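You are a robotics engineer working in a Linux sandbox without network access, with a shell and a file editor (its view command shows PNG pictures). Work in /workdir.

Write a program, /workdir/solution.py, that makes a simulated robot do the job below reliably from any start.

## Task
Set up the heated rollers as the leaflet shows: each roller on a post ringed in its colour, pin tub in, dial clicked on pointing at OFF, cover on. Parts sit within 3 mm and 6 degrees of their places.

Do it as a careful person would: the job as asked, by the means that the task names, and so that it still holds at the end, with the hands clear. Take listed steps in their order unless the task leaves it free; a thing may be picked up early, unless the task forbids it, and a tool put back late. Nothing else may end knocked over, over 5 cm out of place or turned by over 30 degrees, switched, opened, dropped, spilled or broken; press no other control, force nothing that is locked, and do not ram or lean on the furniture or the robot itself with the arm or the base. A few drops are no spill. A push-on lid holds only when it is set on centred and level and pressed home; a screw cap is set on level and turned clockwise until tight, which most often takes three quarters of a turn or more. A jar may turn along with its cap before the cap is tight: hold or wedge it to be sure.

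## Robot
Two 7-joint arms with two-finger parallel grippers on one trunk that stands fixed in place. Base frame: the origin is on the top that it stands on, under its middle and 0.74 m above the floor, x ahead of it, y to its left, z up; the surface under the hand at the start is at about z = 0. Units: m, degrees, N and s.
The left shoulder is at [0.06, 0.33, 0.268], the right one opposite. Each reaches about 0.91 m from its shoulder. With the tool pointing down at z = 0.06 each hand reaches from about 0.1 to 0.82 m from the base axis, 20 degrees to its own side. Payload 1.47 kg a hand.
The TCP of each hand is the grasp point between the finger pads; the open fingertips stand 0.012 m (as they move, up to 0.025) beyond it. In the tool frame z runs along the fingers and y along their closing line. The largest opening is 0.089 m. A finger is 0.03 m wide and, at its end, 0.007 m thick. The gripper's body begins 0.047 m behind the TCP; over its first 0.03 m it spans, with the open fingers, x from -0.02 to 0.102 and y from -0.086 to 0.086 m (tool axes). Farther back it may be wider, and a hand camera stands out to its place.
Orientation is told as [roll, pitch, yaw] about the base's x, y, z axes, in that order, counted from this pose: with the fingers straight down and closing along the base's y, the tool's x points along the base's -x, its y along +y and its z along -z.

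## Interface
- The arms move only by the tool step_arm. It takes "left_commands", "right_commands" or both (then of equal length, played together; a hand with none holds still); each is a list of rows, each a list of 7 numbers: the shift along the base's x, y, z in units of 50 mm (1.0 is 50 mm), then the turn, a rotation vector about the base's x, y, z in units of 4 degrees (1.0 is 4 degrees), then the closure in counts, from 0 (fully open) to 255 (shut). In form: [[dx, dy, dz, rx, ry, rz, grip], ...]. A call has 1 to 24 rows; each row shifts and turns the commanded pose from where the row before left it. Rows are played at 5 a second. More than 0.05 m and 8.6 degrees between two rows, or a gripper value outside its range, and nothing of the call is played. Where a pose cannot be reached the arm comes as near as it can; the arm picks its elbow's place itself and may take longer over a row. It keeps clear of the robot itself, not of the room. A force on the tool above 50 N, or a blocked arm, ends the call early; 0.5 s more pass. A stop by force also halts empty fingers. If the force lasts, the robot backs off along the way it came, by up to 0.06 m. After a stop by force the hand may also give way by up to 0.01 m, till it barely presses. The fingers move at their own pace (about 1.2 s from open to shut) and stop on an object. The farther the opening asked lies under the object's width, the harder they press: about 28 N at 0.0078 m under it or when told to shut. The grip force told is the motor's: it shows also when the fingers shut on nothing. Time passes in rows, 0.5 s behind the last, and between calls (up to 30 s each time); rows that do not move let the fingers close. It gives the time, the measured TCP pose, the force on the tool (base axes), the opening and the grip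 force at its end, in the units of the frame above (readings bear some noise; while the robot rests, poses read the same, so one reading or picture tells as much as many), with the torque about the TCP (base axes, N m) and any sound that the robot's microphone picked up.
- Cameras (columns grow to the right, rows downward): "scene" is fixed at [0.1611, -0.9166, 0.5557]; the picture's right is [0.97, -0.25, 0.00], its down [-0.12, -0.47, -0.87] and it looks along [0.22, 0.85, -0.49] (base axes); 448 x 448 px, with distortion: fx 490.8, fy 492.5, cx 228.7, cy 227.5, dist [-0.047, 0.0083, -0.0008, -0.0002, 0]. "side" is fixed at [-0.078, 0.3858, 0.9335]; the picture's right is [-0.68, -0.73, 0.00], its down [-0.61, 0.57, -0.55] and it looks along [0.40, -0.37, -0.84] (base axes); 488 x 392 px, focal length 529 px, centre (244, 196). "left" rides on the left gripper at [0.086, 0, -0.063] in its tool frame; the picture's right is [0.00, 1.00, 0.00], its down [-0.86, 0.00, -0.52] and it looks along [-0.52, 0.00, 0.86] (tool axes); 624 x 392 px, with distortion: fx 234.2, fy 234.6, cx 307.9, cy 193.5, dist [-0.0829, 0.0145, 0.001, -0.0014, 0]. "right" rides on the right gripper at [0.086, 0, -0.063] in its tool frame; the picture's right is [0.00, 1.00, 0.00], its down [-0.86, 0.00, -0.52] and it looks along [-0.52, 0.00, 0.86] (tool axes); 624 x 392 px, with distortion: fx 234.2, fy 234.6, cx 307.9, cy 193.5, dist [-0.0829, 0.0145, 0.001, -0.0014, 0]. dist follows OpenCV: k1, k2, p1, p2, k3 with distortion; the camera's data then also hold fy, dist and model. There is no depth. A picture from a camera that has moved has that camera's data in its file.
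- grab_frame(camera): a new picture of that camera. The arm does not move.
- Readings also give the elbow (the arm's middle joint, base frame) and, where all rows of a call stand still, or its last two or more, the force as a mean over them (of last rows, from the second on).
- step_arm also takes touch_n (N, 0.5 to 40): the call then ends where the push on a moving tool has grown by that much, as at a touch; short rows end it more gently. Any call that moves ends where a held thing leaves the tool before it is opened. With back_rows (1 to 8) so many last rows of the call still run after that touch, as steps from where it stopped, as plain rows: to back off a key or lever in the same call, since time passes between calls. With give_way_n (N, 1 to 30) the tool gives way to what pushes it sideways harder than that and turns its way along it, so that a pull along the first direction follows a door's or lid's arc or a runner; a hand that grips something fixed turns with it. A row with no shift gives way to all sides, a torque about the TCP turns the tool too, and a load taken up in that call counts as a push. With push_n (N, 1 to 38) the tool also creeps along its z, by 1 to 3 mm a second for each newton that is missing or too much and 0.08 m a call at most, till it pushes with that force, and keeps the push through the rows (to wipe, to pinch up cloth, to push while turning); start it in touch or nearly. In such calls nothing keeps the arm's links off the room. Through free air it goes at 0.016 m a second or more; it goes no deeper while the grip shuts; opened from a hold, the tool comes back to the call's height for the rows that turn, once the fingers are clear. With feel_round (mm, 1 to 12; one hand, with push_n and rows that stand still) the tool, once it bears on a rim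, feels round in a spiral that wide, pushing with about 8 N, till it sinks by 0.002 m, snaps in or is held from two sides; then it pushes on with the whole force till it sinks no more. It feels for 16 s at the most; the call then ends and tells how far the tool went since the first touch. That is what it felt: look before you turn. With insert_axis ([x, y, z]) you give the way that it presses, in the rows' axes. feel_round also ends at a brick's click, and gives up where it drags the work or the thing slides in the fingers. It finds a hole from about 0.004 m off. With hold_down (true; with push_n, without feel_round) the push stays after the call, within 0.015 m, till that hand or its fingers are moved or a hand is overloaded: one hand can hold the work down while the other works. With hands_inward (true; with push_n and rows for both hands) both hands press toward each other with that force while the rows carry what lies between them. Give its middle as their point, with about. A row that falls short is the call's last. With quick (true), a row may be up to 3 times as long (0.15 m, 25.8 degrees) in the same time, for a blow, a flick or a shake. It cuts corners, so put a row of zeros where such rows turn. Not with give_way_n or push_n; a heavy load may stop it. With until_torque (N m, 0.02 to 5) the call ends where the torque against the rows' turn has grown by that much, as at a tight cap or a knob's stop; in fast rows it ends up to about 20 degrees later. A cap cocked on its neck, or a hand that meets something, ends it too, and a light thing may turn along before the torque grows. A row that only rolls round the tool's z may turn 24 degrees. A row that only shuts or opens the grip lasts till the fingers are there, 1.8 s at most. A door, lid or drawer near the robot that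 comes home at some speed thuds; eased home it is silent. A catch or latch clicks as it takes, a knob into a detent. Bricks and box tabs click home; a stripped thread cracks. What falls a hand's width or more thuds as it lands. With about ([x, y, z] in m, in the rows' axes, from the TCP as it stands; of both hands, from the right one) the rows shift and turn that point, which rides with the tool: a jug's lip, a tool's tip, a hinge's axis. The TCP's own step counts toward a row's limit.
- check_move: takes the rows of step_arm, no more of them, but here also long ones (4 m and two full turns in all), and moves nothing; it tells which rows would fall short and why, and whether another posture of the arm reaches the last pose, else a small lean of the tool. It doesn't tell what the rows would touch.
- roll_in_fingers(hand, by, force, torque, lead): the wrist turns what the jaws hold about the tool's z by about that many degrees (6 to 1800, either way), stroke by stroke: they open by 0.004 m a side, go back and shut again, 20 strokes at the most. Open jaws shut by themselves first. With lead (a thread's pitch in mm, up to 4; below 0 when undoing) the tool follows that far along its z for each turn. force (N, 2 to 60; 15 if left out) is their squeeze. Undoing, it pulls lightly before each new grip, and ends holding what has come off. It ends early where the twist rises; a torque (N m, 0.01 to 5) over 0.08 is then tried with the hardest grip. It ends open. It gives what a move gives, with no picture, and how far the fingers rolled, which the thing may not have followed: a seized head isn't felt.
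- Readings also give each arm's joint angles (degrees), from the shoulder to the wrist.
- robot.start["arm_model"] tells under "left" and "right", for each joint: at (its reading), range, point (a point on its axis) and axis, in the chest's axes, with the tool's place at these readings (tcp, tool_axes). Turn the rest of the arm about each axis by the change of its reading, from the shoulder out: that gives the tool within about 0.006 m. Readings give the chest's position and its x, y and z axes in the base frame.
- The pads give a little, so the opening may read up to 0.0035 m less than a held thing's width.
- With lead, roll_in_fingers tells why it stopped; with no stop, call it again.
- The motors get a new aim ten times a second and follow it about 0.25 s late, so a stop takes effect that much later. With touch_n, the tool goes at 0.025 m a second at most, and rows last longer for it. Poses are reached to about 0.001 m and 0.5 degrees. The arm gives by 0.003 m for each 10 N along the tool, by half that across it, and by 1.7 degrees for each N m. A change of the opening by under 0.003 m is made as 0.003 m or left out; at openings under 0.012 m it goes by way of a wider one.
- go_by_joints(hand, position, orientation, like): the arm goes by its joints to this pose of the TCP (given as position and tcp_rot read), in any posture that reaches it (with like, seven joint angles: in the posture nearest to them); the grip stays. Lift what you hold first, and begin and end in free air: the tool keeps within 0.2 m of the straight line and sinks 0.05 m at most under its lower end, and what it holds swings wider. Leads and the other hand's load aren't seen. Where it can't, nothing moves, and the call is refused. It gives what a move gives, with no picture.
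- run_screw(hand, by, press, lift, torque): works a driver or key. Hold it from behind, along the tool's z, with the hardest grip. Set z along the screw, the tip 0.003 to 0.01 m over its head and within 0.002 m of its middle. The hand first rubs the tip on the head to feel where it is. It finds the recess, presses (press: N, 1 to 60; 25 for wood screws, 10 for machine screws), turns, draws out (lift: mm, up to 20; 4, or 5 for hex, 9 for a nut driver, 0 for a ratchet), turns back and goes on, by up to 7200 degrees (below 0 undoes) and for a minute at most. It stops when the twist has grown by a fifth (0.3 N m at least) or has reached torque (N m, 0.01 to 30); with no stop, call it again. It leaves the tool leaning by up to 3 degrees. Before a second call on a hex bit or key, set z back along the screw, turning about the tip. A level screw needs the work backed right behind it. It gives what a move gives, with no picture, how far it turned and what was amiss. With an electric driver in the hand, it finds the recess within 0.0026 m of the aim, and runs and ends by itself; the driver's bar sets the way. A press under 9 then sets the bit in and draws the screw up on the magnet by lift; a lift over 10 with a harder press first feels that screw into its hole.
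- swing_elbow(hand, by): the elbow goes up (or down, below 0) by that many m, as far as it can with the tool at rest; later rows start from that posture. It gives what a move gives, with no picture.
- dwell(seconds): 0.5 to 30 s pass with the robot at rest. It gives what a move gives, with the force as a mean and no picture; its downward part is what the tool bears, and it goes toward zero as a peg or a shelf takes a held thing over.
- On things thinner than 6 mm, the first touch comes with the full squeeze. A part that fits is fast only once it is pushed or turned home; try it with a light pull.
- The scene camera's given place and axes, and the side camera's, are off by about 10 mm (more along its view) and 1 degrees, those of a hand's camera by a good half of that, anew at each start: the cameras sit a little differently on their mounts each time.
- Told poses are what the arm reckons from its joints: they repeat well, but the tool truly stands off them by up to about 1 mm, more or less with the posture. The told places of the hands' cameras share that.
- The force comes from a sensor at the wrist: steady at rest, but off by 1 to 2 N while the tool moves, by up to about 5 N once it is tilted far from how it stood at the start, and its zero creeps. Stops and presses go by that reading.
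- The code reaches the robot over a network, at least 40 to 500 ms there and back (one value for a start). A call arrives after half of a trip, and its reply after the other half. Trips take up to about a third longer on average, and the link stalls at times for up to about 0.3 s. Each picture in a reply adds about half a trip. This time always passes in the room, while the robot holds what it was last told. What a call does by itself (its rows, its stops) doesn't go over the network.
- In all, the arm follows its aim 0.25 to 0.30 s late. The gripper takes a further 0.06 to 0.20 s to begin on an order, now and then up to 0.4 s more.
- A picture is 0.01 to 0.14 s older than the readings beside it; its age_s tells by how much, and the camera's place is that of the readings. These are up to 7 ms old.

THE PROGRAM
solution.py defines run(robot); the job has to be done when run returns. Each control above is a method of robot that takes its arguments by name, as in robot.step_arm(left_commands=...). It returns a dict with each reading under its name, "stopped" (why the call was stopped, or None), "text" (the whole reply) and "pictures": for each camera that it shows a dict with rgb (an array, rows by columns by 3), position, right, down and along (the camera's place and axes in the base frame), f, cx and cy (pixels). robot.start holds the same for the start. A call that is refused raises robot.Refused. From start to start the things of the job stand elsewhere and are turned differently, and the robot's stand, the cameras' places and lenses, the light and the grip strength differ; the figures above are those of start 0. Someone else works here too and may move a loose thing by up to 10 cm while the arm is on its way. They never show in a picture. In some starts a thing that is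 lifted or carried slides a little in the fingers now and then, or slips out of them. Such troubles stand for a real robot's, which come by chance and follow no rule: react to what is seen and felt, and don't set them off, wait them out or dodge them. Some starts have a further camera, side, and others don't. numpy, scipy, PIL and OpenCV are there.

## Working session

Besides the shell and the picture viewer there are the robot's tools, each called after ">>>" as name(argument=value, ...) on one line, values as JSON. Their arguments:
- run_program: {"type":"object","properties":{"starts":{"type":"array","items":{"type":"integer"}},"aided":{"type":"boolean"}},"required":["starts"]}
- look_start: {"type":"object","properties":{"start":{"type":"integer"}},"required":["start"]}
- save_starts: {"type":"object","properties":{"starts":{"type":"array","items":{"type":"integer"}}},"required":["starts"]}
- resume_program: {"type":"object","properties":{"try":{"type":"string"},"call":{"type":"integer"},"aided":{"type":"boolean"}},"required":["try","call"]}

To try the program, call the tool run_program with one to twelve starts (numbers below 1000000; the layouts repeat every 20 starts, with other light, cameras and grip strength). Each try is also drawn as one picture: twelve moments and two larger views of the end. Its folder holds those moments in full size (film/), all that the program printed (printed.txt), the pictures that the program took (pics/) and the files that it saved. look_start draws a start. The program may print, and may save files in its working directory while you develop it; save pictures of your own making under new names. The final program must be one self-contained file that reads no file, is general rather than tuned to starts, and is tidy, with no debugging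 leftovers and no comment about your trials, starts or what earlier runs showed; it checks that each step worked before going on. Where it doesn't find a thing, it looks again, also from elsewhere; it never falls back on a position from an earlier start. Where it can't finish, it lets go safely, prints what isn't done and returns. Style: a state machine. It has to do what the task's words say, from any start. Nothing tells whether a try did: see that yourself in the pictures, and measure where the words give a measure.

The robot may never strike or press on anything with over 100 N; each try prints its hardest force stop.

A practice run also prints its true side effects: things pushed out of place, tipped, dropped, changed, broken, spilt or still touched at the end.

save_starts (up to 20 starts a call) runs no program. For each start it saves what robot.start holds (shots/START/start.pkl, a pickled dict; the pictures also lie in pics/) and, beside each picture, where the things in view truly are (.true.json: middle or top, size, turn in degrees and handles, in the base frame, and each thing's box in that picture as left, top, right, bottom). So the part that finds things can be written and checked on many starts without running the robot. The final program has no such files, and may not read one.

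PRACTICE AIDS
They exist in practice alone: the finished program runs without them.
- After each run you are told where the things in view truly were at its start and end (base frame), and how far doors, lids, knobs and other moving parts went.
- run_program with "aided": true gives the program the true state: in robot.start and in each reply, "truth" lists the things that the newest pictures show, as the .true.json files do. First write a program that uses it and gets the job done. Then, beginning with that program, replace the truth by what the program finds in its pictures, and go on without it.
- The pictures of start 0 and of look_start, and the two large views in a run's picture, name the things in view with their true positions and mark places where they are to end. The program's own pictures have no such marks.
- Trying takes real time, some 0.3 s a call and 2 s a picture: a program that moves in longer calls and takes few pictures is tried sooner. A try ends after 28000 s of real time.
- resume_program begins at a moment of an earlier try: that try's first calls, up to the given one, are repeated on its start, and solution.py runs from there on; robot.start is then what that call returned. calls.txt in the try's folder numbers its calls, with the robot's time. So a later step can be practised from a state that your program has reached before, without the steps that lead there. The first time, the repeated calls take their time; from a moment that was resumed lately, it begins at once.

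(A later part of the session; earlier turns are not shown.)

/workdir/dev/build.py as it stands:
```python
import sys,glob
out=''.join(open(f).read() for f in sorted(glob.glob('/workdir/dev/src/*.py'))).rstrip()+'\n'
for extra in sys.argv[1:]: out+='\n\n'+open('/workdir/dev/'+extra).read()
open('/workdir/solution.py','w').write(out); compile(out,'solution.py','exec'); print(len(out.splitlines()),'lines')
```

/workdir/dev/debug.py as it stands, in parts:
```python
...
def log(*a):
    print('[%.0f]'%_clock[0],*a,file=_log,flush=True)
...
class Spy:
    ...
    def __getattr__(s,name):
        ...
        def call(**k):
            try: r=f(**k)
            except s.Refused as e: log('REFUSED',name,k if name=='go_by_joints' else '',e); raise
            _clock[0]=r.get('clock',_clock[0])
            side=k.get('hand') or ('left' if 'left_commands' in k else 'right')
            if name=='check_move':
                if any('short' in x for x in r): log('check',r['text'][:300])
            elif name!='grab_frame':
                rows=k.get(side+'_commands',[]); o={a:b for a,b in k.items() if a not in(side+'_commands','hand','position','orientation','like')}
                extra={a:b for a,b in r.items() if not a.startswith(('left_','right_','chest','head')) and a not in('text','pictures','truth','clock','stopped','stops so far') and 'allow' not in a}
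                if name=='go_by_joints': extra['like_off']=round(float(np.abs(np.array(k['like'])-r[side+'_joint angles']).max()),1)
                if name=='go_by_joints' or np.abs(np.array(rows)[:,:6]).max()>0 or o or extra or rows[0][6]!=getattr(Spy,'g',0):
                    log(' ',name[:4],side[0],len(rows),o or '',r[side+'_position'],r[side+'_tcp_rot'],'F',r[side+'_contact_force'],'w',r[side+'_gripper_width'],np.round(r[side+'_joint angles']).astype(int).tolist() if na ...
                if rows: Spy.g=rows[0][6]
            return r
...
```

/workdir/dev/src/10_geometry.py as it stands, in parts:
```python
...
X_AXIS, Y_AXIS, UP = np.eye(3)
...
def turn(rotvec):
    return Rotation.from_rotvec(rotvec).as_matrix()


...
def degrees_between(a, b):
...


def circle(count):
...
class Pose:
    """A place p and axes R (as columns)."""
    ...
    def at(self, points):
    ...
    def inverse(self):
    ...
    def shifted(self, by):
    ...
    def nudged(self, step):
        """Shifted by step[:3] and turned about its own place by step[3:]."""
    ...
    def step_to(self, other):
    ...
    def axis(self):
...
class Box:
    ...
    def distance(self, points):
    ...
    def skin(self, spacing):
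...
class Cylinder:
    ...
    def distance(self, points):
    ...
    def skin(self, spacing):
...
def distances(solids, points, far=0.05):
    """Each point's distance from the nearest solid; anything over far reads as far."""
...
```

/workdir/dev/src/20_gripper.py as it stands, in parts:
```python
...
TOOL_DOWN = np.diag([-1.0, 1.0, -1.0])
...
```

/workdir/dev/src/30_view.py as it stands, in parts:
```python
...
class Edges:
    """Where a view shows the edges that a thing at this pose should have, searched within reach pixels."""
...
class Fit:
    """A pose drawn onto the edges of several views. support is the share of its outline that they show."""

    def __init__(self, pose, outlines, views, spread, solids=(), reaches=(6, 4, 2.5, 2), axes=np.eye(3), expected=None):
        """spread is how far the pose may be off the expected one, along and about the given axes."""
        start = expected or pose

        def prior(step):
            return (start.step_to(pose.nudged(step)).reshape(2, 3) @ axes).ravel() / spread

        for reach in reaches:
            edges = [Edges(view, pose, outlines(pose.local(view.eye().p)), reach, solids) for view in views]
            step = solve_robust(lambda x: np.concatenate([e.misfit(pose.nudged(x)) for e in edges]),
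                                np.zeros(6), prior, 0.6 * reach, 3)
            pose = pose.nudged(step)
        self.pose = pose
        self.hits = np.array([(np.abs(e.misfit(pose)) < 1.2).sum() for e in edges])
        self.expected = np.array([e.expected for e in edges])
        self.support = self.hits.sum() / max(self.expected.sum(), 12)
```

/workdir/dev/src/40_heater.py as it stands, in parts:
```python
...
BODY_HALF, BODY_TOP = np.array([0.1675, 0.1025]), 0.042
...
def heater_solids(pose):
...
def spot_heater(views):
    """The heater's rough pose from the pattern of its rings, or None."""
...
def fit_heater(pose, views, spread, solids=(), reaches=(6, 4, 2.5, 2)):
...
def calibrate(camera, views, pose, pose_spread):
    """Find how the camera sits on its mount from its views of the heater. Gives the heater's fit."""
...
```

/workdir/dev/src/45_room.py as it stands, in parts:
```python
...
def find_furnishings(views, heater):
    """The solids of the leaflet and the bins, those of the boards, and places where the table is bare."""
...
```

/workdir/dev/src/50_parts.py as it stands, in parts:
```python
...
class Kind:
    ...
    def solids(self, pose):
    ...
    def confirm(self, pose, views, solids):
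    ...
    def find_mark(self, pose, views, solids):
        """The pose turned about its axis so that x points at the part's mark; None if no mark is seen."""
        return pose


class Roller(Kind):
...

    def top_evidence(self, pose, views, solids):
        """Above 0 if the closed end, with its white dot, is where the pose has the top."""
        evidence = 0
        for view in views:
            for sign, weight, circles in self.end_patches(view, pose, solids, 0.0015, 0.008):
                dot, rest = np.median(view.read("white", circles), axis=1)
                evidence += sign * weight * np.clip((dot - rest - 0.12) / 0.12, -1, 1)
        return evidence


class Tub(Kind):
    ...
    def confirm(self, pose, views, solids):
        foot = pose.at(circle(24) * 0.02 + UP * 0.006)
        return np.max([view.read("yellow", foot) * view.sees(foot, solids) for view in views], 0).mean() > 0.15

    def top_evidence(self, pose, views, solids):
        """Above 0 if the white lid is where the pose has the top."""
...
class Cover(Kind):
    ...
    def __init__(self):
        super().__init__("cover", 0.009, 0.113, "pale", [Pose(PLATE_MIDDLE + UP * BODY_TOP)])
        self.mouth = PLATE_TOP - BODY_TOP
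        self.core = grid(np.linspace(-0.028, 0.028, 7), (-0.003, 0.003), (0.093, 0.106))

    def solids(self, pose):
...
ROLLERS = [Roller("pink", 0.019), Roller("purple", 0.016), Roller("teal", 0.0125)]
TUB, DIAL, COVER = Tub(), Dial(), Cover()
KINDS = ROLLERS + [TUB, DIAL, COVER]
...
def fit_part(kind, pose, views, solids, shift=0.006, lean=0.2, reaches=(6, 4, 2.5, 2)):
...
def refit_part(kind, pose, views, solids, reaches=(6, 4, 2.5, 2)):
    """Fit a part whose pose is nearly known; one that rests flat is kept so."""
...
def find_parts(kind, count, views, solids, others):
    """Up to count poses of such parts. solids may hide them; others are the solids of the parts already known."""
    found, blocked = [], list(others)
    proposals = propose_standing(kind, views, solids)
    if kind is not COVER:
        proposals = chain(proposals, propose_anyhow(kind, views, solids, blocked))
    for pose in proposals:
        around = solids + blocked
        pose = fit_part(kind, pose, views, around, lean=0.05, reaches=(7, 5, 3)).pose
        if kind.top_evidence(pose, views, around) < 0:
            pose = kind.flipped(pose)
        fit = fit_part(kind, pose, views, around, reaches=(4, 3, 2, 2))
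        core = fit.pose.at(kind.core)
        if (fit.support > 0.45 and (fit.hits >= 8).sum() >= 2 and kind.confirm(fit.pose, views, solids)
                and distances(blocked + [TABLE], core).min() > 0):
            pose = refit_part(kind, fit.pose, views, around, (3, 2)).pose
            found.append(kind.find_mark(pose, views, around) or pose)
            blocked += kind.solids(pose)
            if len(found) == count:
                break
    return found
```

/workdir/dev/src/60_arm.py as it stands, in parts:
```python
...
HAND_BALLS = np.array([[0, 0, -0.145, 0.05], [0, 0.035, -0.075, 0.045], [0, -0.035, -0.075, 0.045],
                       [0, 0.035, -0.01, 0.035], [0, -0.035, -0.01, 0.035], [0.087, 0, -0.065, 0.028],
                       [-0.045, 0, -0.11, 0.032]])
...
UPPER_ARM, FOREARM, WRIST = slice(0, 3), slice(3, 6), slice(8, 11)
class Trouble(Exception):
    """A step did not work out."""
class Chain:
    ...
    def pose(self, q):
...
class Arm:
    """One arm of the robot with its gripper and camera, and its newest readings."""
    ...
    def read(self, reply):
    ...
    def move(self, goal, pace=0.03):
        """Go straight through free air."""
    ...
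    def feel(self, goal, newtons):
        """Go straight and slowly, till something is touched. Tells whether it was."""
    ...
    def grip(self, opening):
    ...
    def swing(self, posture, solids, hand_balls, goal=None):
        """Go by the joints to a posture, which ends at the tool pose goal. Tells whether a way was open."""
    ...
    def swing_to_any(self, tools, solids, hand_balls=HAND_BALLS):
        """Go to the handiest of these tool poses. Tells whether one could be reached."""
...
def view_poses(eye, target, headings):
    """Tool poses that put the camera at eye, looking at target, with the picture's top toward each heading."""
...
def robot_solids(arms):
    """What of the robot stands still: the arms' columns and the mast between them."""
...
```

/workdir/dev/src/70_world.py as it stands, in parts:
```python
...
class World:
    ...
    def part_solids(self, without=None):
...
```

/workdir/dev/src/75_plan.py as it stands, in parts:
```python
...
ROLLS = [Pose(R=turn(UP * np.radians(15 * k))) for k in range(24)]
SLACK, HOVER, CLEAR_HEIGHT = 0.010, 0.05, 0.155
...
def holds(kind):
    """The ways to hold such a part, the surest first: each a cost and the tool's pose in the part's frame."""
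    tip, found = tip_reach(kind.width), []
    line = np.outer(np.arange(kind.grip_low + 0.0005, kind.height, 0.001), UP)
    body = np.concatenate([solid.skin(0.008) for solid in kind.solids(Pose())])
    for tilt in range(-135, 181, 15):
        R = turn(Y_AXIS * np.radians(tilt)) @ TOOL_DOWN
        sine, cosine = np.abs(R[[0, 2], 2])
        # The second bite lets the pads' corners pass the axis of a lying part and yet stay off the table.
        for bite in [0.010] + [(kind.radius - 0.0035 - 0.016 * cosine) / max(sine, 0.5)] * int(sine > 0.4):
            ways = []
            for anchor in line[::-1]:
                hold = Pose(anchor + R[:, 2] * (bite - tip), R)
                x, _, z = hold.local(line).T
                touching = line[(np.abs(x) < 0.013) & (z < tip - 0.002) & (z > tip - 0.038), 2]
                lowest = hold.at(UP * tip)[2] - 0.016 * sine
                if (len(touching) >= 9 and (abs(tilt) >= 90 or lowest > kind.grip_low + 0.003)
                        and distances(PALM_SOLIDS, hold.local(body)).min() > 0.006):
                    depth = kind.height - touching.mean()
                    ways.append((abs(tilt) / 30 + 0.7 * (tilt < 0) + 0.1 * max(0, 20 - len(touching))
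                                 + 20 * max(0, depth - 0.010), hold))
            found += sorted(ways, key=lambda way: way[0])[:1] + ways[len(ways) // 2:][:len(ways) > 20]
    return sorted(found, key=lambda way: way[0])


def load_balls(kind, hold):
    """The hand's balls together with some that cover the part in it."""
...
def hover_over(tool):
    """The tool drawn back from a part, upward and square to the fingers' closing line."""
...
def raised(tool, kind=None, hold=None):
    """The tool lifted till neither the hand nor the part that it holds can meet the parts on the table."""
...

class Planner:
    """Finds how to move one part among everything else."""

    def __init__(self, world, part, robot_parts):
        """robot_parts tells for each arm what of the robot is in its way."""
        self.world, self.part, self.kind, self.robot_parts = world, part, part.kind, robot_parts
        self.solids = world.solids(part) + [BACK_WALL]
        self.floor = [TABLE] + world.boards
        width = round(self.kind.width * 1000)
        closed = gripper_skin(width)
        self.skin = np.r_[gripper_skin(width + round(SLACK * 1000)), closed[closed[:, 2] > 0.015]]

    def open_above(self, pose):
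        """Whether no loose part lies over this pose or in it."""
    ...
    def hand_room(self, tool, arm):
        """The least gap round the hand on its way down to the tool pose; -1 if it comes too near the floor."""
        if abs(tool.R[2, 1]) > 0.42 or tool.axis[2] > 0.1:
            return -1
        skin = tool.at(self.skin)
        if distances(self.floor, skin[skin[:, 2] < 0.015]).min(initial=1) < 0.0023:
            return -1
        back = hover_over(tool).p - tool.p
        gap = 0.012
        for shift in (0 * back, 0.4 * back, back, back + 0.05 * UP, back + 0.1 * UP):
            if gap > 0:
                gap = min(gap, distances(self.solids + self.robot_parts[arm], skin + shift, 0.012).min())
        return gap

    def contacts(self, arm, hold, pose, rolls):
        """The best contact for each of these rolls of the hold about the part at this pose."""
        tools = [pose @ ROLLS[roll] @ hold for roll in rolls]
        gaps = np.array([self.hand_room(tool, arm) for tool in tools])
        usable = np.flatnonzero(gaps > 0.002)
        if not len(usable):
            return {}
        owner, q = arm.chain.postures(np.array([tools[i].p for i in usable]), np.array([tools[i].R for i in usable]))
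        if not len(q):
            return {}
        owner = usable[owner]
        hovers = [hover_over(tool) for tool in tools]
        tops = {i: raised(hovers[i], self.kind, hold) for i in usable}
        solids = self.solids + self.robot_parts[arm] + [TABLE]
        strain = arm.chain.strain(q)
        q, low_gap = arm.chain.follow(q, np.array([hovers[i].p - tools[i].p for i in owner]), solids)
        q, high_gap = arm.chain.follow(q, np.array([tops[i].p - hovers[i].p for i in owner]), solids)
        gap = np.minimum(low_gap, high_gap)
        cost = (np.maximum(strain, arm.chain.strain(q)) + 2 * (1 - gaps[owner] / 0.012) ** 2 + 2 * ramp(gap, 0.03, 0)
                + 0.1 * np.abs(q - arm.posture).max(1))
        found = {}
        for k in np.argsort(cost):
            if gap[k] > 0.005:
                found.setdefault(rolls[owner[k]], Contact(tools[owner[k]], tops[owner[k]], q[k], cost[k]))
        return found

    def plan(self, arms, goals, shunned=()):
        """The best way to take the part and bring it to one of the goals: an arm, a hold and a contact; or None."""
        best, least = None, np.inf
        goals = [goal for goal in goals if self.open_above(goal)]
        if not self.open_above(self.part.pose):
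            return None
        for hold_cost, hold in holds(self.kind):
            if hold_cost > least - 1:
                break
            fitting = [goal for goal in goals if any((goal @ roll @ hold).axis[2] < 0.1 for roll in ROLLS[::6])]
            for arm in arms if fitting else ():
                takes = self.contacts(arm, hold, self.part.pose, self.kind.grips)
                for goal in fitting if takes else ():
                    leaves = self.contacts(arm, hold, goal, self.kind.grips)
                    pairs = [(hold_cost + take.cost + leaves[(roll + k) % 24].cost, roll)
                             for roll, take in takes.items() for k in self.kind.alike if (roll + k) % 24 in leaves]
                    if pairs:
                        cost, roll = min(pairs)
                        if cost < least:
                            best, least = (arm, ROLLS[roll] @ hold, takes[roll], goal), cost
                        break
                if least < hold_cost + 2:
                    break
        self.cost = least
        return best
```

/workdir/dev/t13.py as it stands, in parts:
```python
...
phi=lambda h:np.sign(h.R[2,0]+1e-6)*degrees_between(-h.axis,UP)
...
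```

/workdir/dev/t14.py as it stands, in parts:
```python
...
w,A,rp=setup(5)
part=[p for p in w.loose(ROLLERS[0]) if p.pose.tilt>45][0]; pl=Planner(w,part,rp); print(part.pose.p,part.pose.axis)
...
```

```bash
cd /workdir/dev; cat >> t14.py <<'E'
for c,h in holds(part.kind):
    if abs(phi(h))<70: continue
    for k,r in enumerate(ROLLS):
        t=part.pose@r@h
        if abs(t.R[2,1])<0.2 and t.axis[2]<0:
            sk=t.at(pl.skin); S=pl.solids+rp[A[0]]; d=[s.distance(sk).min() for s in S]; i=int(np.argmin(d))
            print('phi %.0f z %.3f roll %d slope %.2f floor %.4f gap %.4f'%(phi(h),h.p[2],k,t.R[2,1],distances(pl.floor,sk).min(),d[i]),S[i].pose.p)
print([(b.pose.p,b.half) for b in w.boards])
E
python t14.py | head -50
```

```text
[0.2227 0.3177 0.0191] [-0.9489  0.3157  0.0003]
[('pink', [0.22, 0.32]), ('purp', [0.25, 0.25]), ('teal', [0.31, 0.22]), ('teal', [0.31, 0.27])]
phi 75 z 0.065 roll 13 slope 0.09 floor 0.0029 gap -0.0321 [0.06   0.3301 0.105 ]
phi 75 z 0.065 roll 14 slope -0.17 floor 0.0011 gap -0.0177 [0.06   0.3301 0.105 ]
phi 75 z 0.065 roll 13 slope 0.09 floor 0.0012 gap -0.0316 [0.06   0.3301 0.105 ]
phi 75 z 0.065 roll 14 slope -0.17 floor -0.0006 gap -0.0180 [0.06   0.3301 0.105 ]
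phi 75 z 0.048 roll 13 slope 0.09 floor 0.0029 gap -0.0307 [0.06   0.3301 0.105 ]
phi 75 z 0.048 roll 14 slope -0.17 floor 0.0011 gap -0.0187 [0.06   0.3301 0.105 ]
phi 75 z 0.048 roll 13 slope 0.09 floor 0.0012 gap -0.0306 [0.06   0.3301 0.105 ]
phi 75 z 0.048 roll 14 slope -0.17 floor -0.0006 gap -0.0190 [0.06   0.3301 0.105 ]
phi 90 z 0.061 roll 13 slope 0.09 floor 0.0067 gap -0.0328 [0.06   0.3301 0.105 ]
phi 90 z 0.061 roll 14 slope -0.17 floor 0.0049 gap -0.0137 [0.06   0.3301 0.105 ]
phi 90 z 0.061 roll 13 slope 0.09 floor 0.0012 gap -0.0323 [0.06   0.3301 0.105 ]
phi 90 z 0.061 roll 14 slope -0.17 floor -0.0006 gap -0.0146 [0.06   0.3301 0.105 ]
phi -75 z 0.065 roll 1 slope -0.09 floor 0.0029 gap -0.0381 [0.06   0.3301 0.105 ]
phi -75 z 0.065 roll 2 slope 0.17 floor 0.0011 gap -0.0155 [0.06   0.3301 0.105 ]
phi -75 z 0.065 roll 1 slope -0.09 floor 0.0012 gap -0.0380 [0.06   0.3301 0.105 ]
phi -75 z 0.065 roll 2 slope 0.17 floor -0.0006 gap -0.0151 [0.06   0.3301 0.105 ]
phi -75 z 0.048 roll 1 slope -0.09 floor 0.0029 gap -0.0307 [0.06   0.3301 0.105 ]
phi -75 z 0.048 roll 2 slope 0.17 floor 0.0011 gap -0.0060 [0.06   0.3301 0.265 ]
phi -75 z 0.048 roll 1 slope -0.09 floor 0.0012 gap -0.0302 [0.06   0.3301 0.105 ]
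phi -75 z 0.048 roll 2 slope 0.17 floor -0.0006 gap -0.0057 [0.06   0.3301 0.265 ]
phi 90 z 0.034 roll 13 slope 0.09 floor 0.0012 gap -0.0230 [0.06   0.3301 0.105 ]
phi 90 z 0.034 roll 14 slope -0.17 floor -0.0006 gap -0.0102 [0.3644 0.4704 0.0451]
phi 90 z 0.034 roll 13 slope 0.09 floor 0.0067 gap -0.0233 [0.06   0.3301 0.105 ]
phi 90 z 0.034 roll 14 slope -0.17 floor 0.0048 gap -0.0084 [0.06   0.3301 0.105 ]
phi 105 z 0.058 roll 13 slope 0.09 floor 0.0029 gap -0.0286 [0.06   0.3301 0.105 ]
phi 105 z 0.058 roll 14 slope -0.17 floor 0.0011 gap -0.0080 [0.06   0.3301 0.105 ]
phi 105 z 0.058 roll 13 slope 0.09 floor 0.0012 gap -0.0287 [0.06   0.3301 0.105 ]
phi 105 z 0.058 roll 14 slope -0.17 floor -0.0006 gap -0.0084 [0.06   0.3301 0.105 ]
phi -90 z 0.061 roll 1 slope -0.09 floor 0.0067 gap -0.0138 [0.06   0.3301 0.105 ]
phi -90 z 0.061 roll 2 slope 0.17 floor 0.0049 gap 0.0034 [0.06   0.3301 0.105 ]
phi -90 z 0.061 roll 1 slope -0.09 floor 0.0012 gap -0.0137 [0.06   0.3301 0.105 ]
phi -90 z 0.061 roll 2 slope 0.17 floor -0.0006 gap 0.0027 [0.06   0.3301 0.105 ]
phi 105 z 0.030 roll 13 slope 0.09 floor 0.0029 gap -0.0084 [0.3644 0.4704 0.0451]
phi 105 z 0.030 roll 14 slope -0.17 floor 0.0011 gap -0.0186 [0.3644 0.4704 0.0451]
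phi 105 z 0.030 roll 13 slope 0.09 floor 0.0012 gap -0.0080 [0.3644 0.4704 0.0451]
phi 105 z 0.030 roll 14 slope -0.17 floor -0.0006 gap -0.0181 [0.3644 0.4704 0.0451]
phi 120 z 0.056 roll 13 slope 0.09 floor 0.0001 gap -0.0113 [0.06   0.3301 0.105 ]
phi 120 z 0.056 roll 14 slope -0.17 floor -0.0017 gap -0.0161 [0.3644 0.4704 0.0451]
phi 120 z 0.056 roll 13 slope 0.09 floor 0.0012 gap -0.0107 [0.06   0.3301 0.105 ]
phi 120 z 0.056 roll 14 slope -0.17 floor -0.0006 gap -0.0167 [0.3644 0.4704 0.0451]
phi -90 z 0.034 roll 1 slope -0.09 floor 0.0012 gap 0.0018 [0.3644 0.4704 0.0451]
phi -90 z 0.034 roll 2 slope 0.17 floor -0.0006 gap -0.0102 [0.3644 0.4704 0.0451]
phi -105 z 0.058 roll 1 slope -0.09 floor 0.0029 gap 0.0025 [0.3644 0.4704 0.0451]
phi -105 z 0.058 roll 2 slope 0.17 floor 0.0011 gap -0.0033 [0.3644 0.4704 0.0451]
phi -105 z 0.058 roll 1 slope -0.09 floor 0.0012 gap 0.0025 [0.3644 0.4704 0.0451]
phi -105 z 0.058 roll 2 slope 0.17 floor -0.0006 gap -0.0037 [0.3644 0.4704 0.0451]
phi -90 z 0.034 roll 1 slope -0.09 floor 0.0067 gap 0.0020 [0.3644 0.4704 0.0451]
phi -90 z 0.034 roll 2 slope 0.17 floor 0.0048 gap -0.0062 [0.3644 0.4704 0.0451]
```

```bash
cd /workdir/dev; python - <<'E'
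p='src/75_plan.py'; s=open(p).read()
s=s.replace('''        # The second bite lets the pads' corners pass the axis of a lying part and yet stay off the table.
        for bite in [0.010] + [(kind.radius - 0.0035 - 0.016 * cosine) / max(sine, 0.5)] * int(sine > 0.4):
''','''        # The shallower bites let the pads' corners pass the axis of a lying part and yet stay off the table.
        dips = [kind.radius - 0.0035] * int(sine > 0.4) + [0.0055] * int(sine > 0.8)
        for dip, bite in [(1, 0.010)] + [(dip, (dip - 0.016 * cosine) / sine) for dip in dips]:
''')
s=s.replace("len(touching) >= 9 and","len(touching) >= 6 and")
s=s.replace("+ 20 * max(0, depth - 0.010), hold))","+ 20 * max(0, depth - 0.010) + 0.7 * (dip < 0.006), hold))")
s=s.replace('''        self.solids = world.solids(part) + [BACK_WALL]
        self.floor = [TABLE] + world.boards
''','''        self.floor = [TABLE] + world.boards + heater_solids(world.heater)[:1]
        self.solids = world.furnishings + heater_solids(world.heater)[1:] + world.part_solids(part) + [BACK_WALL]
''')
s=s.replace("skin[skin[:, 2] < 0.015]).min(initial=1)","skin[skin[:, 2] < BODY_TOP + 0.003]).min(initial=1)")
s=s.replace("solids = self.solids + self.robot_parts[arm] + [TABLE]","solids = self.solids + self.robot_parts[arm] + self.floor")
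open(p,'w').write(s)
p='src/50_parts.py'; s=open(p).read()
s=s.replace('''        """The pose turned about its axis so that x points at the part's mark; None if no mark is seen."""
        return pose
''','''        """The pose turned about its axis so that x points at the part's mark; None if no mark is seen.
        A part without a mark gets its y level."""
        return pose @ Pose(R=turn(UP * np.arctan2(pose.R[2, 1], pose.R[2, 0])))
''')
s=s.replace('''    def top_evidence(self, pose, views, solids):
        return 9.0
''','''    def top_evidence(self, pose, views, solids):
        return 9.0

    def find_mark(self, pose, views, solids):
        return pose
''')
open(p,'w').write(s)
E
rm world_*.pkl
(OMP_NUM_THREADS=1 python t12.py 0 1 2 > o1.txt 2>&1 &  OMP_NUM_THREADS=1 python t12.py 3 4 5 6 > o2.txt 2>&1; wait); cat o1.txt o2.txt; python t14.py | head -20
```

```text
[98, 98, 98, 96, 29, 15]
004_start0
  purp (0.46,0.17) T50 2.7s  left phi -45 tcp z 0.055 cost 4.6 [  24    7    1  109   -8   73 -143]
  dial (0.27,-0.44) T0 1.1s  right phi 0 tcp z 0.028 cost 5.0 [  15  -59  -37  161  -32   75 -161]
005_start1
  teal (0.32,0.13) T42 1.3s  left phi -30 tcp z 0.055 cost 3.9 [ 46 -17   0 135  -9  70 138]
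  dial (0.26,-0.45) T0 0.9s  right phi 15 tcp z 0.031 cost 3.4 [ -87  -23   29  146 -149  -57   77]
004_start2
  pink (0.22,0.39) T90 1.7s  left phi 75 tcp z 0.060 cost 8.7 [-106  -26   27  152 -155  -71 -111]
  purp (0.22,0.15) T90 1.5s  left phi -30 tcp z 0.066 cost 4.1 [125   9   0 155 134 -71 -14]
  teal (0.32,0.38) T11 3.5s  right phi 45 tcp z 0.069 cost 4.3 [ 73  36  -7  78  27  36 -38]
  pin  (0.23,-0.28) T0 4.0s  right phi 15 tcp z 0.051 cost 2.1 [ 76 -27 -26 148 154 -68 -45]
  dial (0.26,-0.42) T0 0.5s  right phi 15 tcp z 0.031 cost 3.2 [ -57  -26    9  150 -157  -53   94]
[98, 98, 98, 96, 29, 15]
005_start3
  pink (0.21,0.25) T90 1.5s  right phi 90 tcp z 0.061 cost 6.1 [ 37  17  47 113 -17  41 -85]
  dial (0.27,-0.56) T0 0.3s  right phi 0 tcp z 0.028 cost 1.1 [-48 -29   0 152   0  57 127]
005_start4
  pink (0.22,0.29) T90 1.7s  right phi -90 tcp z 0.061 cost 5.7 [ 40  23  43 105 -17  44  84]
  pink (0.46,0.29) T90 0.7s  left phi 75 tcp z 0.065 cost 3.5 [  4  14   0 104   1  76   4]
  dial (0.23,-0.55) T0 0.4s  right phi 0 tcp z 0.028 cost 1.5 [-52 -35   0 156   0  59  70]
004_start5
   via upright 79 None
   via lying
  pink (0.22,0.32) T90 1.2s  right phi -120 tcp z 0.054 cost 9.6 [47 32 32 93 19 46 76]
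  purp (0.46,0.23) T90 3.1s  left phi 60 tcp z 0.053 cost 5.6 [ 9 25  0 90  5 95  9]
  purp (0.46,0.12) T90 2.4s  right phi 75 tcp z 0.049 cost 7.2 [41 48  0 52 10 91 39]
004_start14
  purp (0.10,0.15) T0 2.8s  left phi 0 tcp z 0.070 cost 2.1 [  11  -41   39  145 -154  -71   13]
  purp (0.41,0.29) T90 1.1s  left phi 60 tcp z 0.064 cost 3.9 [  2  17   0 101   4  91   8]
  teal (0.29,0.38) T14 3.4s  right phi 45 tcp z 0.069 cost 4.6 [ 74  36  -5  78  20  39 -32]
  pin  (0.17,-0.38) T0 4.6s  right phi 15 tcp z 0.051 cost 2.7 [ 52 -38 -37 152 156 -77   3]
  dial (0.17,-0.45) T0 1.2s  right phi 15 tcp z 0.031 cost 4.2 [ 14 -29 -26 152 153 -65 -41]
[0.2227 0.3177 0.0191] [-0.9489  0.3157  0.0003]
[('pink', [0.22, 0.32]), ('purp', [0.25, 0.25]), ('teal', [0.31, 0.22]), ('teal', [0.31, 0.27])]
phi -120 z 0.054 roll 11 gap 0.005 ['l n19 0.063 0.060 0.057 [  27   19    0  149  168  -44 -156]', 'r n11 0.052 0.047 0.043 [ 28  68  60  91 -37  36 102]']
phi 75 z 0.065 roll 0 slope 0.00 floor 0.0053 gap -0.0260 [0.06   0.3301 0.105 ]
phi 75 z 0.065 roll 0 slope 0.00 floor 0.0036 gap -0.0265 [0.06   0.3301 0.105 ]
phi 75 z 0.048 roll 0 slope 0.00 floor 0.0053 gap -0.0244 [0.06   0.3301 0.105 ]
phi 75 z 0.048 roll 0 slope 0.00 floor 0.0036 gap -0.0244 [0.06   0.3301 0.105 ]
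phi 90 z 0.061 roll 0 slope 0.00 floor 0.0091 gap -0.0241 [0.06   0.3301 0.105 ]
phi 90 z 0.061 roll 0 slope 0.00 floor 0.0036 gap -0.0241 [0.06   0.3301 0.105 ]
phi -75 z 0.065 roll 12 slope -0.00 floor 0.0053 gap -0.0263 [0.06   0.3301 0.105 ]
phi -75 z 0.065 roll 12 slope -0.00 floor 0.0036 gap -0.0265 [0.06   0.3301 0.105 ]
phi -75 z 0.048 roll 12 slope -0.00 floor 0.0053 gap -0.0219 [0.06   0.3301 0.105 ]
phi -75 z 0.048 roll 12 slope -0.00 floor 0.0036 gap -0.0216 [0.06   0.3301 0.105 ]
phi 90 z 0.034 roll 0 slope 0.00 floor 0.0036 gap -0.0170 [0.06   0.3301 0.105 ]
phi 90 z 0.034 roll 0 slope 0.00 floor 0.0091 gap -0.0170 [0.06   0.3301 0.105 ]
phi 105 z 0.058 roll 0 slope 0.00 floor 0.0053 gap -0.0217 [0.06   0.3301 0.105 ]
phi 105 z 0.058 roll 0 slope 0.00 floor 0.0036 gap -0.0219 [0.06   0.3301 0.105 ]
phi -90 z 0.061 roll 12 slope -0.00 floor 0.0091 gap -0.0081 [0.06   0.3301 0.265 ]
phi -90 z 0.061 roll 12 slope -0.00 floor 0.0036 gap -0.0080 [0.06   0.3301 0.105 ]
phi 90 z 0.061 roll 0 slope 0.00 floor 0.0136 gap -0.0239 [0.06   0.3301 0.105 ]
```

```bash
cd /workdir/dev; python - <<'E'
p='src/30_view.py'; s=open(p).read()
a=s.index("    def __init__(self, pose, outlines, views, spread"); b=s.index("        for reach in reaches:\n            edges = [Edges(view, pose")
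s=s[:a]+'''    def __init__(self, pose, outlines, views, spread, solids=(), reaches=(6, 4, 2.5, 2), pivot=None):
        """spread is how far the pose may be off, along and about the axes of the pivot, a frame on the thing;
        without one, along and about those of the base."""
        pivot = pivot or Pose(R=pose.R.T)
        start = pose @ pivot

        def prior(step):
            return (start.step_to(pose.nudged(step) @ pivot).reshape(2, 3) @ start.R).ravel() / spread

'''+s[b:]
open(p,'w').write(s)
p='src/50_parts.py'; s=open(p).read()
s=s.replace('super().__init__("cover", 0.009,','super().__init__("cover", 0.0088,')
s=s.replace('''        foot = pose.at(circle(24) * 0.02 + UP * 0.006)
''','''        foot = pose.at(circle(24) * 0.02 + UP * 0.016)
''')
s=s.replace('''            found.append(kind.find_mark(pose, views, around) or pose)
''','''            found.append(kind.find_mark(pose, views, around) or pose)
''')
open(p,'w').write(s)
p='src/75_plan.py'; s=open(p).read()
a=s.index("    def plan(self")
s=s[:a]+'''    def plan(self, arms, goals):
        """The best way to take the part and bring it to one of the goals; None if there is none."""
        if not self.open_above(self.part.pose):
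            return None
        goals, best = [goal for goal in goals if self.open_above(goal.pose)], None
        for hold_cost, hold in holds(self.kind):
            if best and best.cost < hold_cost + 1.2:
                break
            for arm in arms:
                takes = self.contacts(arm, hold, self.part.pose, self.kind.grips)
                for goal in goals if takes else ():
                    leaves = self.contacts(arm, hold, goal.pose, self.kind.grips)
                    pairs = [(hold_cost + take.cost + leaves[(roll + k) % 24].cost, roll)
                             for roll, take in takes.items() for k in self.kind.alike if (roll + k) % 24 in leaves]
                    if pairs:
                        cost, roll = min(pairs)
                        if not best or cost < best.cost:
                            best = Plan(self.part, arm, ROLLS[roll] @ hold, takes[roll], goal, cost)
                        break
                if best and best.cost < hold_cost + 2:
                    break
        return best


'''
s=s.replace('''class Planner:''','''class Plan:
    """An arm takes the part at the contact, with the tool at hold in the part's frame, and brings it to the goal."""

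    def __init__(self, part, arm, hold, contact, goal, cost):
        self.part, self.arm, self.hold, self.contact, self.goal, self.cost = part, arm, hold, contact, goal, cost


class Planner:''')
open(p,'w').write(s)
E
cat > src/70_world.py <<'E'
# ---------------------------------------------------------------- what is known of the table

class Part:
    """A part at a pose. seat is its place on the heater if it sits there; sure tells that its top has been seen."""

    def __init__(self, kind, pose, seat=None, sure=True):
        self.kind, self.pose, self.seat, self.sure = kind, pose, seat, sure

    def solids(self):
        return self.kind.solids(self.pose)


class World:
    def __init__(self):
        self.heater, self.parts = None, []
        self.furnishings, self.boards, self.spots = [], [], []

    def place_heater(self, pose):
        self.heater = pose
        for part in self.parts:
            if part.seat:
                part.pose = pose @ part.seat

    def part_solids(self, without=None):
        return [solid for part in self.parts if part is not without for solid in part.solids()]

    def solids(self, without=None):
        return self.furnishings + heater_solids(self.heater) + self.part_solids(without)

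    def screens(self, part):
        """What may hide the part from a camera: not the clear cover, nor a post within the part."""
        solids = self.furnishings + heater_solids(self.heater)
        solids += [solid for other in self.parts if other is not part and other.kind is not COVER for solid in other.solids()]
        return [solid for solid in solids if part.solids()[0].distance(solid.pose.p) > 0]

    def loose(self, kind):
        return [part for part in self.parts if part.kind is kind and not part.seat]

    def seat_goals(self, kind):
        return [Part(kind, self.heater @ seat, seat) for seat in kind.seats
                if all(part.seat is not seat for part in self.parts)]

    def spot_goals(self, part, lying):
        """The part on a few bare places with room for the hand: upright, or lying with its top toward the robot."""
        kind = part.kind
        room = distances(self.solids(part), self.spots + UP * 0.03, 0.11) - part.solids()[0].radius
        cost = np.linalg.norm(self.spots - (0.38, np.clip(part.pose.p[1], -0.25, 0.25), 0), axis=1) - 3 * room
        spots = []
        for i in np.argsort(cost):
            if room[i] > 0.015 and all(np.linalg.norm(self.spots[i] - spot) > 0.08 for spot in spots):
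                spots.append(self.spots[i])
        if not lying:
            return [Part(kind, Pose(spot)) for spot in spots[:4]]
        return [Part(kind, Pose(spot + UP * kind.radius, turn(-Y_AXIS * np.pi / 2)) @ Pose(-UP * kind.height / 2))
                for spot in spots[:4]]

    def is_seated(self, part, views):
        """Whether the views show this part sitting on its seat."""
        kind, screens = part.kind, self.screens(part)
        fit = fit_part(kind, part.pose, views, screens, 0.002, 0.02, (5, 3, 2))
        marked = kind.find_mark(fit.pose, views, screens)
        off = part.pose.step_to(marked or fit.pose)
        log('seated?', kind.name, 'sup %.2f' % fit.support, fit.expected, kind.confirm(fit.pose, views, screens), off[:3] * 1000, np.degrees(off[3:]))
        return (fit.support > 0.4 and kind.confirm(fit.pose, views, screens) and marked is not None
                and np.linalg.norm(off[:3]) < 0.004 and fit.pose.tilt < 5
                and (len(kind.alike) == 24 or abs(off[5]) < np.radians(4.5)))

    def check_seats(self, views):
        """Go by the views as to what sits on the heater. What the cover hides stays as it is known."""
        covered = not self.seat_goals(COVER)
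        self.parts = [part for part in self.parts if part.seat]
        for kind in KINDS[3:] if covered else KINDS[:-1]:
            for part in [part for part in self.parts if part.kind is kind] + self.seat_goals(kind) * (kind in ROLLERS):
                seated = self.is_seated(part, views)
                self.parts = [other for other in self.parts if other is not part] + [part] * seated

    def find_loose(self, views):
        if not len(self.spots):
            self.furnishings, self.boards, self.spots = find_furnishings(views, self.heater)
        fixed = self.furnishings + heater_solids(self.heater)
        for kind in KINDS:
            missing, others = len(self.seat_goals(kind)), self.part_solids()
            for pose in find_parts(kind, missing, views, fixed, others) if missing else ():
                self.parts.append(Part(kind, pose, sure=kind.top_evidence(pose, views, fixed + others) > 1))
        log('FOUND', [(p.kind.name[:4], p.pose.p.round(3).tolist(), round(p.pose.tilt), p.sure) for p in self.parts if not p.seat])


E
cat > src/80_job.py <<'E'
# ---------------------------------------------------------------- the job

MOST_TROUBLES = 16
ALL_HEADINGS = np.radians(np.arange(0, 360, 30))
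OVER_ROLLERS = 0.128


class Job:
    """The state machine. Each state is a method that returns the next one; Trouble in any leads to recover."""

    def __init__(self, robot):
        self.arms = [Arm(robot, "right"), Arm(robot, "left")]
        self.world = World()
        self.arm, self.plan, self.holding = self.arms[0], None, False
        self.surveys, self.troubles, self.fresh = 0, 0, False

    def run(self):
        state = self.clear_table_top
        while state:
            try:
                log('STATE', state.__name__)
                state = state()
            except Trouble as trouble:
                print(f"{state.__name__}: {trouble}")
                log('TROUBLE', trouble)
                self.troubles += 1
                state = self.recover if self.troubles <= MOST_TROUBLES else self.give_up

    # ---- helpers

    def robot_parts(self, arm):
        return robot_solids(self.arms) + [solid for other in self.arms if other is not arm for solid in other.solids()]

    def obstacles(self, arm, things=None):
        return self.robot_parts(arm) + [TABLE, BACK_WALL] + (ANY_CLUTTER if things is None else things)

    def planner(self, part):
        return Planner(self.world, part, {arm: self.robot_parts(arm) for arm in self.arms})

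    def look(self):
        return self.arm.look(self.robot_parts(self.arm) + self.arm.solids()[:FOREARM.stop])

    def look_from(self, eye, target, headings=ALL_HEADINGS):
        """A list with the view from there; an empty one if the camera can't get there."""
        reached = self.arm.swing_to_any(view_poses(eye, target, headings), self.obstacles(self.arm))
        return [self.look()] if reached else []

    def park(self, arm):
        place = np.array([0.33, 0.55 * np.sign(arm.chain.shoulder[1]), 0.36])
        tools = [Pose(place, roll.R @ TOOL_DOWN) for roll in ROLLS[::3]]
        if np.linalg.norm(arm.pose.p - place) > 0.02 and not arm.swing_to_any(tools, self.obstacles(arm)):
            raise Trouble(f"the {arm.side} arm finds no way aside")

    def use(self, arm):
        for other in self.arms:
            if other is not arm:
                self.park(other)
        self.arm = arm

    def withdraw(self):
        """Lift the hand, with what it holds, clear of everything on the table."""
        load = (self.plan.part.kind, self.plan.hold) if self.holding else ()
        if raised(self.arm.pose, *load).p[2] > self.arm.pose.p[2] + 0.001:
            self.arm.move(hover_over(self.arm.pose), 0.012)
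            self.arm.move(raised(self.arm.pose, *load))

    def still_held(self):
        return abs(self.arm.opening - self.plan.part.kind.width) < 0.0045

    def view_heater(self):
        """Look at the heater from all round and learn where it is; the first time, also how the camera sits."""
        arm, world, shift = self.arm, self.world, 0.4 * self.surveys
        side = np.sign(arm.chain.shoulder[1])
        eye = np.array([0.33, 0.05 * side, 0.46]) + 0.06 * np.sin([shift, 2 * shift, 0])
        views = self.look_from(eye, (0.31, 0, 0), np.radians([180, 170, 190, 0]))
        if not views:
            raise Trouble("there is no way to look at the heater")
        screens = [solid for part in world.parts if part.seat and part.kind is not COVER for solid in part.solids()]
        guesses = [pose for pose in (world.heater, spot_heater(views)) if pose]
        if not guesses:
            raise Trouble("the heater is not to be seen")
        pose = guesses[-1]
        if arm.camera.calibrated:
            pose = max((fit_heater(guess, views, FLAT_SPREAD, screens) for guess in guesses), key=lambda fit: fit.support).pose
        for angle in side * (np.radians(135 + 90 * np.arange(4)) + shift):
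            eye = pose.p + 0.07 * np.array([np.cos(angle), np.sin(angle), 0]) + 0.33 * UP
            views += self.look_from(eye, pose.p + 0.04 * UP, angle + np.radians([0, -15, 15, -30, 30]))
        if arm.camera.calibrated:
            fit = fit_heater(pose, views, FLAT_SPREAD, screens)
        else:
            fit = calibrate(arm.camera, views, pose, [0.03, 0.03, 0.0003, 0.001, 0.001, 0.2])
            if fit.support < 0.7 or len(views) < 3:
                arm.camera = None
                raise Trouble("the pictures of the heater do not agree")
        log('heater', fit.pose.p, fit.pose.R[:2, 0], fit.support, arm.camera.correction)
        if fit.support > 0.4:
            world.place_heater(fit.pose)
        return views

    def view_side(self):
        """Look over this arm's half of the table, from other places each time."""
        side, views = np.sign(self.arm.chain.shoulder[1]), []
        middle = np.array([0.33, (0.30, 0.38, 0.24)[self.surveys % 3] * side, 0])
        for offset in circle(4) @ turn(UP * 0.5 * self.surveys) * (0.17, 0.24 * side, 0):
            views += self.look_from(middle + offset + 0.40 * UP, middle + 0.3 * offset)
        return views

    def measure_hold(self, view):
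        """Learn from the view how the part sits in the fingers."""
        plan, kind = self.plan, self.plan.part.kind
        pads = plan.hold @ Pose(UP * 0.012)
        fit = Fit(view.tool @ plan.hold.inverse(), kind.outlines, [view], [6e-4, 2e-4, 4e-4, 0.003, 0.008, 0.003], pivot=pads)
        pose = fit.pose
        hold = pose.inverse() @ view.tool
        d = (plan.hold.inverse() @ hold).inverse()
        log('hold sup %.2f' % fit.support, fit.expected, d.p * 1000, np.degrees(Pose().step_to(d)[3:]))
        plan.hold = hold

    def measure_heater(self, view):
        held = self.plan.part.kind.solids(view.tool @ self.plan.hold.inverse())
        screens = self.world.part_solids(self.plan.part) + held * (self.plan.part.kind is not COVER)
        fit = fit_heater(self.world.heater, [view], [0.002, 0.002, 2e-4, 1e-3, 1e-3, 0.005], screens)
        d = self.world.heater.step_to(fit.pose)
        log('heater sup %.2f' % fit.support, fit.expected, d[:3] * 1000, np.degrees(d[3:]))
        if fit.support < 0.4:
            return False
        self.world.place_heater(fit.pose)
        return True

    def tool_over_goal(self, height):
        goal = self.plan.goal
        return (self.world.heater @ goal.seat).shifted(UP * height) @ self.plan.hold

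    def height_over_goal(self):
        return self.arm.pose.p[2] - self.tool_over_goal(0).p[2]

    # ---- states

    def clear_table_top(self):
        for arm in self.arms:
            if arm.pose.p[2] < 0.33:
                arm.move(arm.pose.shifted(UP * (0.33 - arm.pose.p[2])))
        return self.survey

    def survey(self):
        views = []
        try:
            for arm in sorted(self.arms, key=lambda arm: arm is not self.arm):
                self.use(arm)
                if not views or not arm.camera:
                    views += self.view_heater()
                    self.world.check_seats(views)
                if not any(self.world.seat_goals(kind) for kind in KINDS):
                    return self.finish
                views += self.view_side()
        finally:
            self.surveys += 1
        self.world.find_loose(views)
        self.fresh = True
        return self.choose

    def choose(self):
        world = self.world
        kind = next((kind for kind in KINDS if world.seat_goals(kind)), None)
        if kind in (COVER, None) and not self.fresh:
            return self.survey
        parts = sorted(world.loose(kind), key=lambda part: part.pose.tilt)
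        if not parts:
            raise Trouble(f"no {kind.name} is to be seen")
        for goals in (lambda part: world.seat_goals(kind), lambda part: world.spot_goals(part, False),
                      lambda part: world.spot_goals(part, True)):
            for part in parts:
                arms = sorted(self.arms, key=lambda arm: np.linalg.norm(arm.chain.shoulder - part.pose.p))
                self.plan = self.planner(part).plan(arms, goals(part))
                if self.plan:
                    h = self.plan.hold
                    log('PLAN', kind.name, part.pose.p, 'tilt %.0f' % part.pose.tilt, self.plan.arm.side, 'phi %.0f' % (np.sign(h.R[2, 0] + 1e-6) * degrees_between(-h.axis, UP)), 'cost %.1f' % self.plan.cost, 'seat' if self.plan.goal.seat else self.plan.goal.pose.p)
                    return self.approach
        raise Trouble(f"no {kind.name} can be reached")

    def approach(self):
        plan, part, arm = self.plan, self.plan.part, self.plan.arm
        self.use(arm)
        self.fresh = False
        arm.grip(part.kind.width + SLACK)
        if not arm.swing(plan.contact.posture, self.obstacles(arm, self.world.solids()), HAND_BALLS, plan.contact.top):
            raise Trouble(f"there is no way to the {part.kind.name}")
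        arm.move(hover_over(plan.contact.tool))
        view, screens = self.look(), self.world.screens(part)
        fit = refit_part(part.kind, part.pose, [view], screens, (9, 6, 3, 2))
        d = part.pose.step_to(fit.pose)
        log('refit sup %.2f' % fit.support, fit.expected, d[:3] * 1000, np.degrees(d[3:]))
        if fit.support < 0.5:
            raise Trouble(f"the {part.kind.name} is no longer where it was")
        part.pose = fit.pose
        if part.kind is DIAL:
            marked = DIAL.find_mark(fit.pose, [view], screens)
            log('mark', marked and np.degrees(fit.pose.step_to(marked)[3:]))
            if marked:
                plan.hold, part.pose = marked.inverse() @ fit.pose @ plan.hold, marked
        return self.grasp

    def grasp(self):
        arm, kind = self.arm, self.plan.part.kind
        tool = self.plan.part.pose @ self.plan.hold
        arm.move(hover_over(tool))
        if arm.feel(tool, 4) and np.linalg.norm(arm.pose.p - tool.p) > 0.002:
            raise Trouble(f"the fingers met something on their way to the {kind.name}")
        self.plan.hold = self.plan.part.pose.inverse() @ arm.pose
        arm.grip(0)
        if not self.still_held():
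            raise Trouble(f"the fingers did not close on the {kind.name}")
        self.holding = True
        self.withdraw()
        return self.carry

    def carry(self):
        plan, arm, kind = self.plan, self.arm, self.plan.part.kind
        contacts = self.planner(plan.part).contacts(arm, plan.hold, plan.goal.pose, kind.alike)
        obstacles = self.obstacles(arm, self.world.solids(plan.part))
        for roll, contact in list(contacts.items())[:6]:
            if arm.swing(contact.posture, obstacles, load_balls(kind, plan.hold), contact.top):
                plan.hold = ROLLS[roll] @ plan.hold
                return self.align if plan.goal.seat else self.set_aside
        raise Trouble(f"there is no way to carry the {kind.name}")

    def align(self):
        kind, seat = self.plan.part.kind, self.plan.goal.seat
        for height in (OVER_ROLLERS - seat.p[2], kind.mouth + 0.008):
            self.arm.move(self.tool_over_goal(height), 0.015)
            view = self.look()
            if not self.still_held():
                raise Trouble(f"the {kind.name} has slipped out")
            self.measure_hold(view)
            self.measure_heater(view)
        self.arm.move(self.tool_over_goal(kind.mouth + 0.005))
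        return self.insert

    def insert(self):
        arm, kind = self.arm, self.plan.part.kind
        arm.feel(self.tool_over_goal(-0.003), 4)
        log('height', self.height_over_goal())
        if kind is DIAL:
            self.look()
            arm.feel(self.tool_over_goal(-0.012), 25)
            log('height', self.height_over_goal(), arm.text)
        if self.height_over_goal() > 0.004:
            self.look()
            raise Trouble(f"the {kind.name} does not go home")
        return self.release

    def set_aside(self):
        plan, arm = self.plan, self.arm
        arm.move(hover_over(plan.goal.pose @ plan.hold))
        self.measure_hold(self.look())
        tool = plan.goal.pose @ plan.hold
        arm.move(hover_over(tool))
        arm.feel(tool.shifted(-0.003 * UP), 3)
        return self.release

    def release(self):
        part, goal = self.plan.part, self.plan.goal
        self.arm.grip(part.kind.width + SLACK)
        self.holding = False
        part.seat, part.pose = goal.seat, self.world.heater @ goal.seat if goal.seat else goal.pose
        self.withdraw()
        if goal.seat and not self.world.is_seated(part, [self.look()]):
            log('NOT SEATED?')
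        return self.choose

    def recover(self):
        return self.give_up

    def give_up(self):
        print("not done")

    def finish(self):
        for arm in self.arms:
            self.park(arm)
        print("done")


def run(robot):
    Job(robot).run()
E
cat >> debug.py <<'E'
_run=run
def run(robot):
    try: _run(Spy(robot))
    except Exception: log(traceback.format_exc()); raise
E
python - <<'E'
p='/workdir/dev/debug.py'; s=open(p).read()
s=s.replace("""            side=k.get('hand')""","""            if 'truth' in r and name=='grab_frame': pickle.dump(r['truth'],open('t%03d.pkl'%(_n[0]+1),'wb'))
            side=k.get('hand')""")
open(p,'w').write(s)
E
python build.py debug.py; python -c "from off import *; print('ok')"
```

```text
1829 lines
ok
```

>>> run_program(starts=[17], aided=true)

```text
start 17: the program crashed; ended at 19 s after 16 calls; force stops 0; side effects: none; picture: runs/006_start17/film.png
truly, at the start (base frame, m): roller heater middle [0.285, 0.018, 0.051], turned -96.0 degrees; pink hair roller middle [0.422, 0.45, 0.042], turned -90.0 degrees; pink hair roller middle [0.315, 0.316, 0.042], turned 2.0 degrees; pink hair roller middle [0.258, 0.45, 0.042], turned -90.0 degrees; purple hair roller middle [0.422, 0.384, 0.042], turned -90.0 degrees; purple hair roller middle [0.402, 0.229, 0.042], turned 85.0 degrees; purple hair roller middle [0.258, 0.384, 0.042], turned -90.0 degrees; purple hair roller middle [0.227, 0.298, 0.042], turned 35.0 degrees; teal hair roller middle [0.444, 0.322, 0.042], turned -61.0 degrees; teal hair roller middle [0.366, 0.438, 0.042], turned 129.0 degrees; teal hair roller middle [0.34, 0.252, 0.042], turned -90.0 degrees; teal hair roller middle [0.311, 0.388, 0.042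], turned -60.0 degrees; pin tub middle [0.245, -0.231, 0.033], turned -90.0 degrees; roller cover middle [0.399, -0.301, 0.065], turned -90.0 degrees; heat dial middle [0.248, -0.382, 0.017], turned 154.0 degrees; roller set leaflet middle [0.589, 0.068, 0.133], turned -87.0 degrees
truly, at the end (base frame, m): roller heater middle [0.285, 0.018, 0.051], turned -96.0 degrees; pink hair roller middle [0.422, 0.45, 0.042], turned -90.0 degrees; pink hair roller middle [0.315, 0.316, 0.042], turned 2.0 degrees; pink hair roller middle [0.258, 0.45, 0.042], turned -90.0 degrees; purple hair roller middle [0.422, 0.384, 0.042], turned -90.0 degrees; purple hair roller middle [0.402, 0.229, 0.042], turned 85.0 degrees; purple hair roller middle [0.258, 0.384, 0.042], turned -90.0 degrees; purple hair roller middle [0.227, 0.298, 0.042], turned 35.0 degrees; teal hair roller middle [0.444, 0.322, 0.042], turned -61.0 degrees; teal hair roller middle [0.366, 0.438, 0.042], turned 129.0 degrees; teal hair roller middle [0.34, 0.252, 0.042], turned -90.0 degrees; teal hair roller middle [0.311, 0.388, 0.042], turned -60.0 degrees; pin tub middle [0.245, -0.231, 0.033], turned -90.0 degrees; roller cover middle [0.399, -0.301, 0.065], turned -90.0 degrees; heat dial middle [0.248, -0.382, 0.017], turned 154.0 degrees; pink t-shirt middle [0.388, 0.631, 0.048], its own corners (two of the hem, then the upper outer ends) [[0.379, 0.725, 0.008], [0.407, 0.621, 0.006], [0.259, 0.712, 0.016], [0.447, 0.7, 0.005]], the middle of its top edge [0.355, 0.521, 0.008], 12% lying open
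Traceback (most recent call last):
  File "solution.py", line 1828, in run
    try: _run(Spy(robot))
         ~~~~^^^^^^^^^^^^
  File "solution.py", line 1790, in run
    Job(robot).run()
    ~~~~~~~~~~~~~~^^
  File "solution.py", line 1528, in run
    state = state()
  File "solution.py", line 1658, in survey
    self.world.check_seats(views)
    ~~~~~~~~~~~~~~~~~~~~~~^^^^^^^
  File "solution.py", line 1345, in check_seats
    self.parts = [other for other in self.parts if other is not part] + [part] * seated
                                                                        ~~~~~~~^~~~~~~~
TypeError: can't multiply sequence by non-int of type 'numpy.bool'
```

```bash
cd /workdir/dev; sed -i 's/+ \[part\] \* seated/+ [part] * bool(seated)/' src/70_world.py; python build.py debug.py; tail -5 ../runs/006_start17/log.txt
```

```text
1829 lines
  File "solution.py", line 1345, in check_seats
    self.parts = [other for other in self.parts if other is not part] + [part] * seated
                                                                        ~~~~~~~^~~~~~~~
TypeError: can't multiply sequence by non-int of type 'numpy.bool'
```

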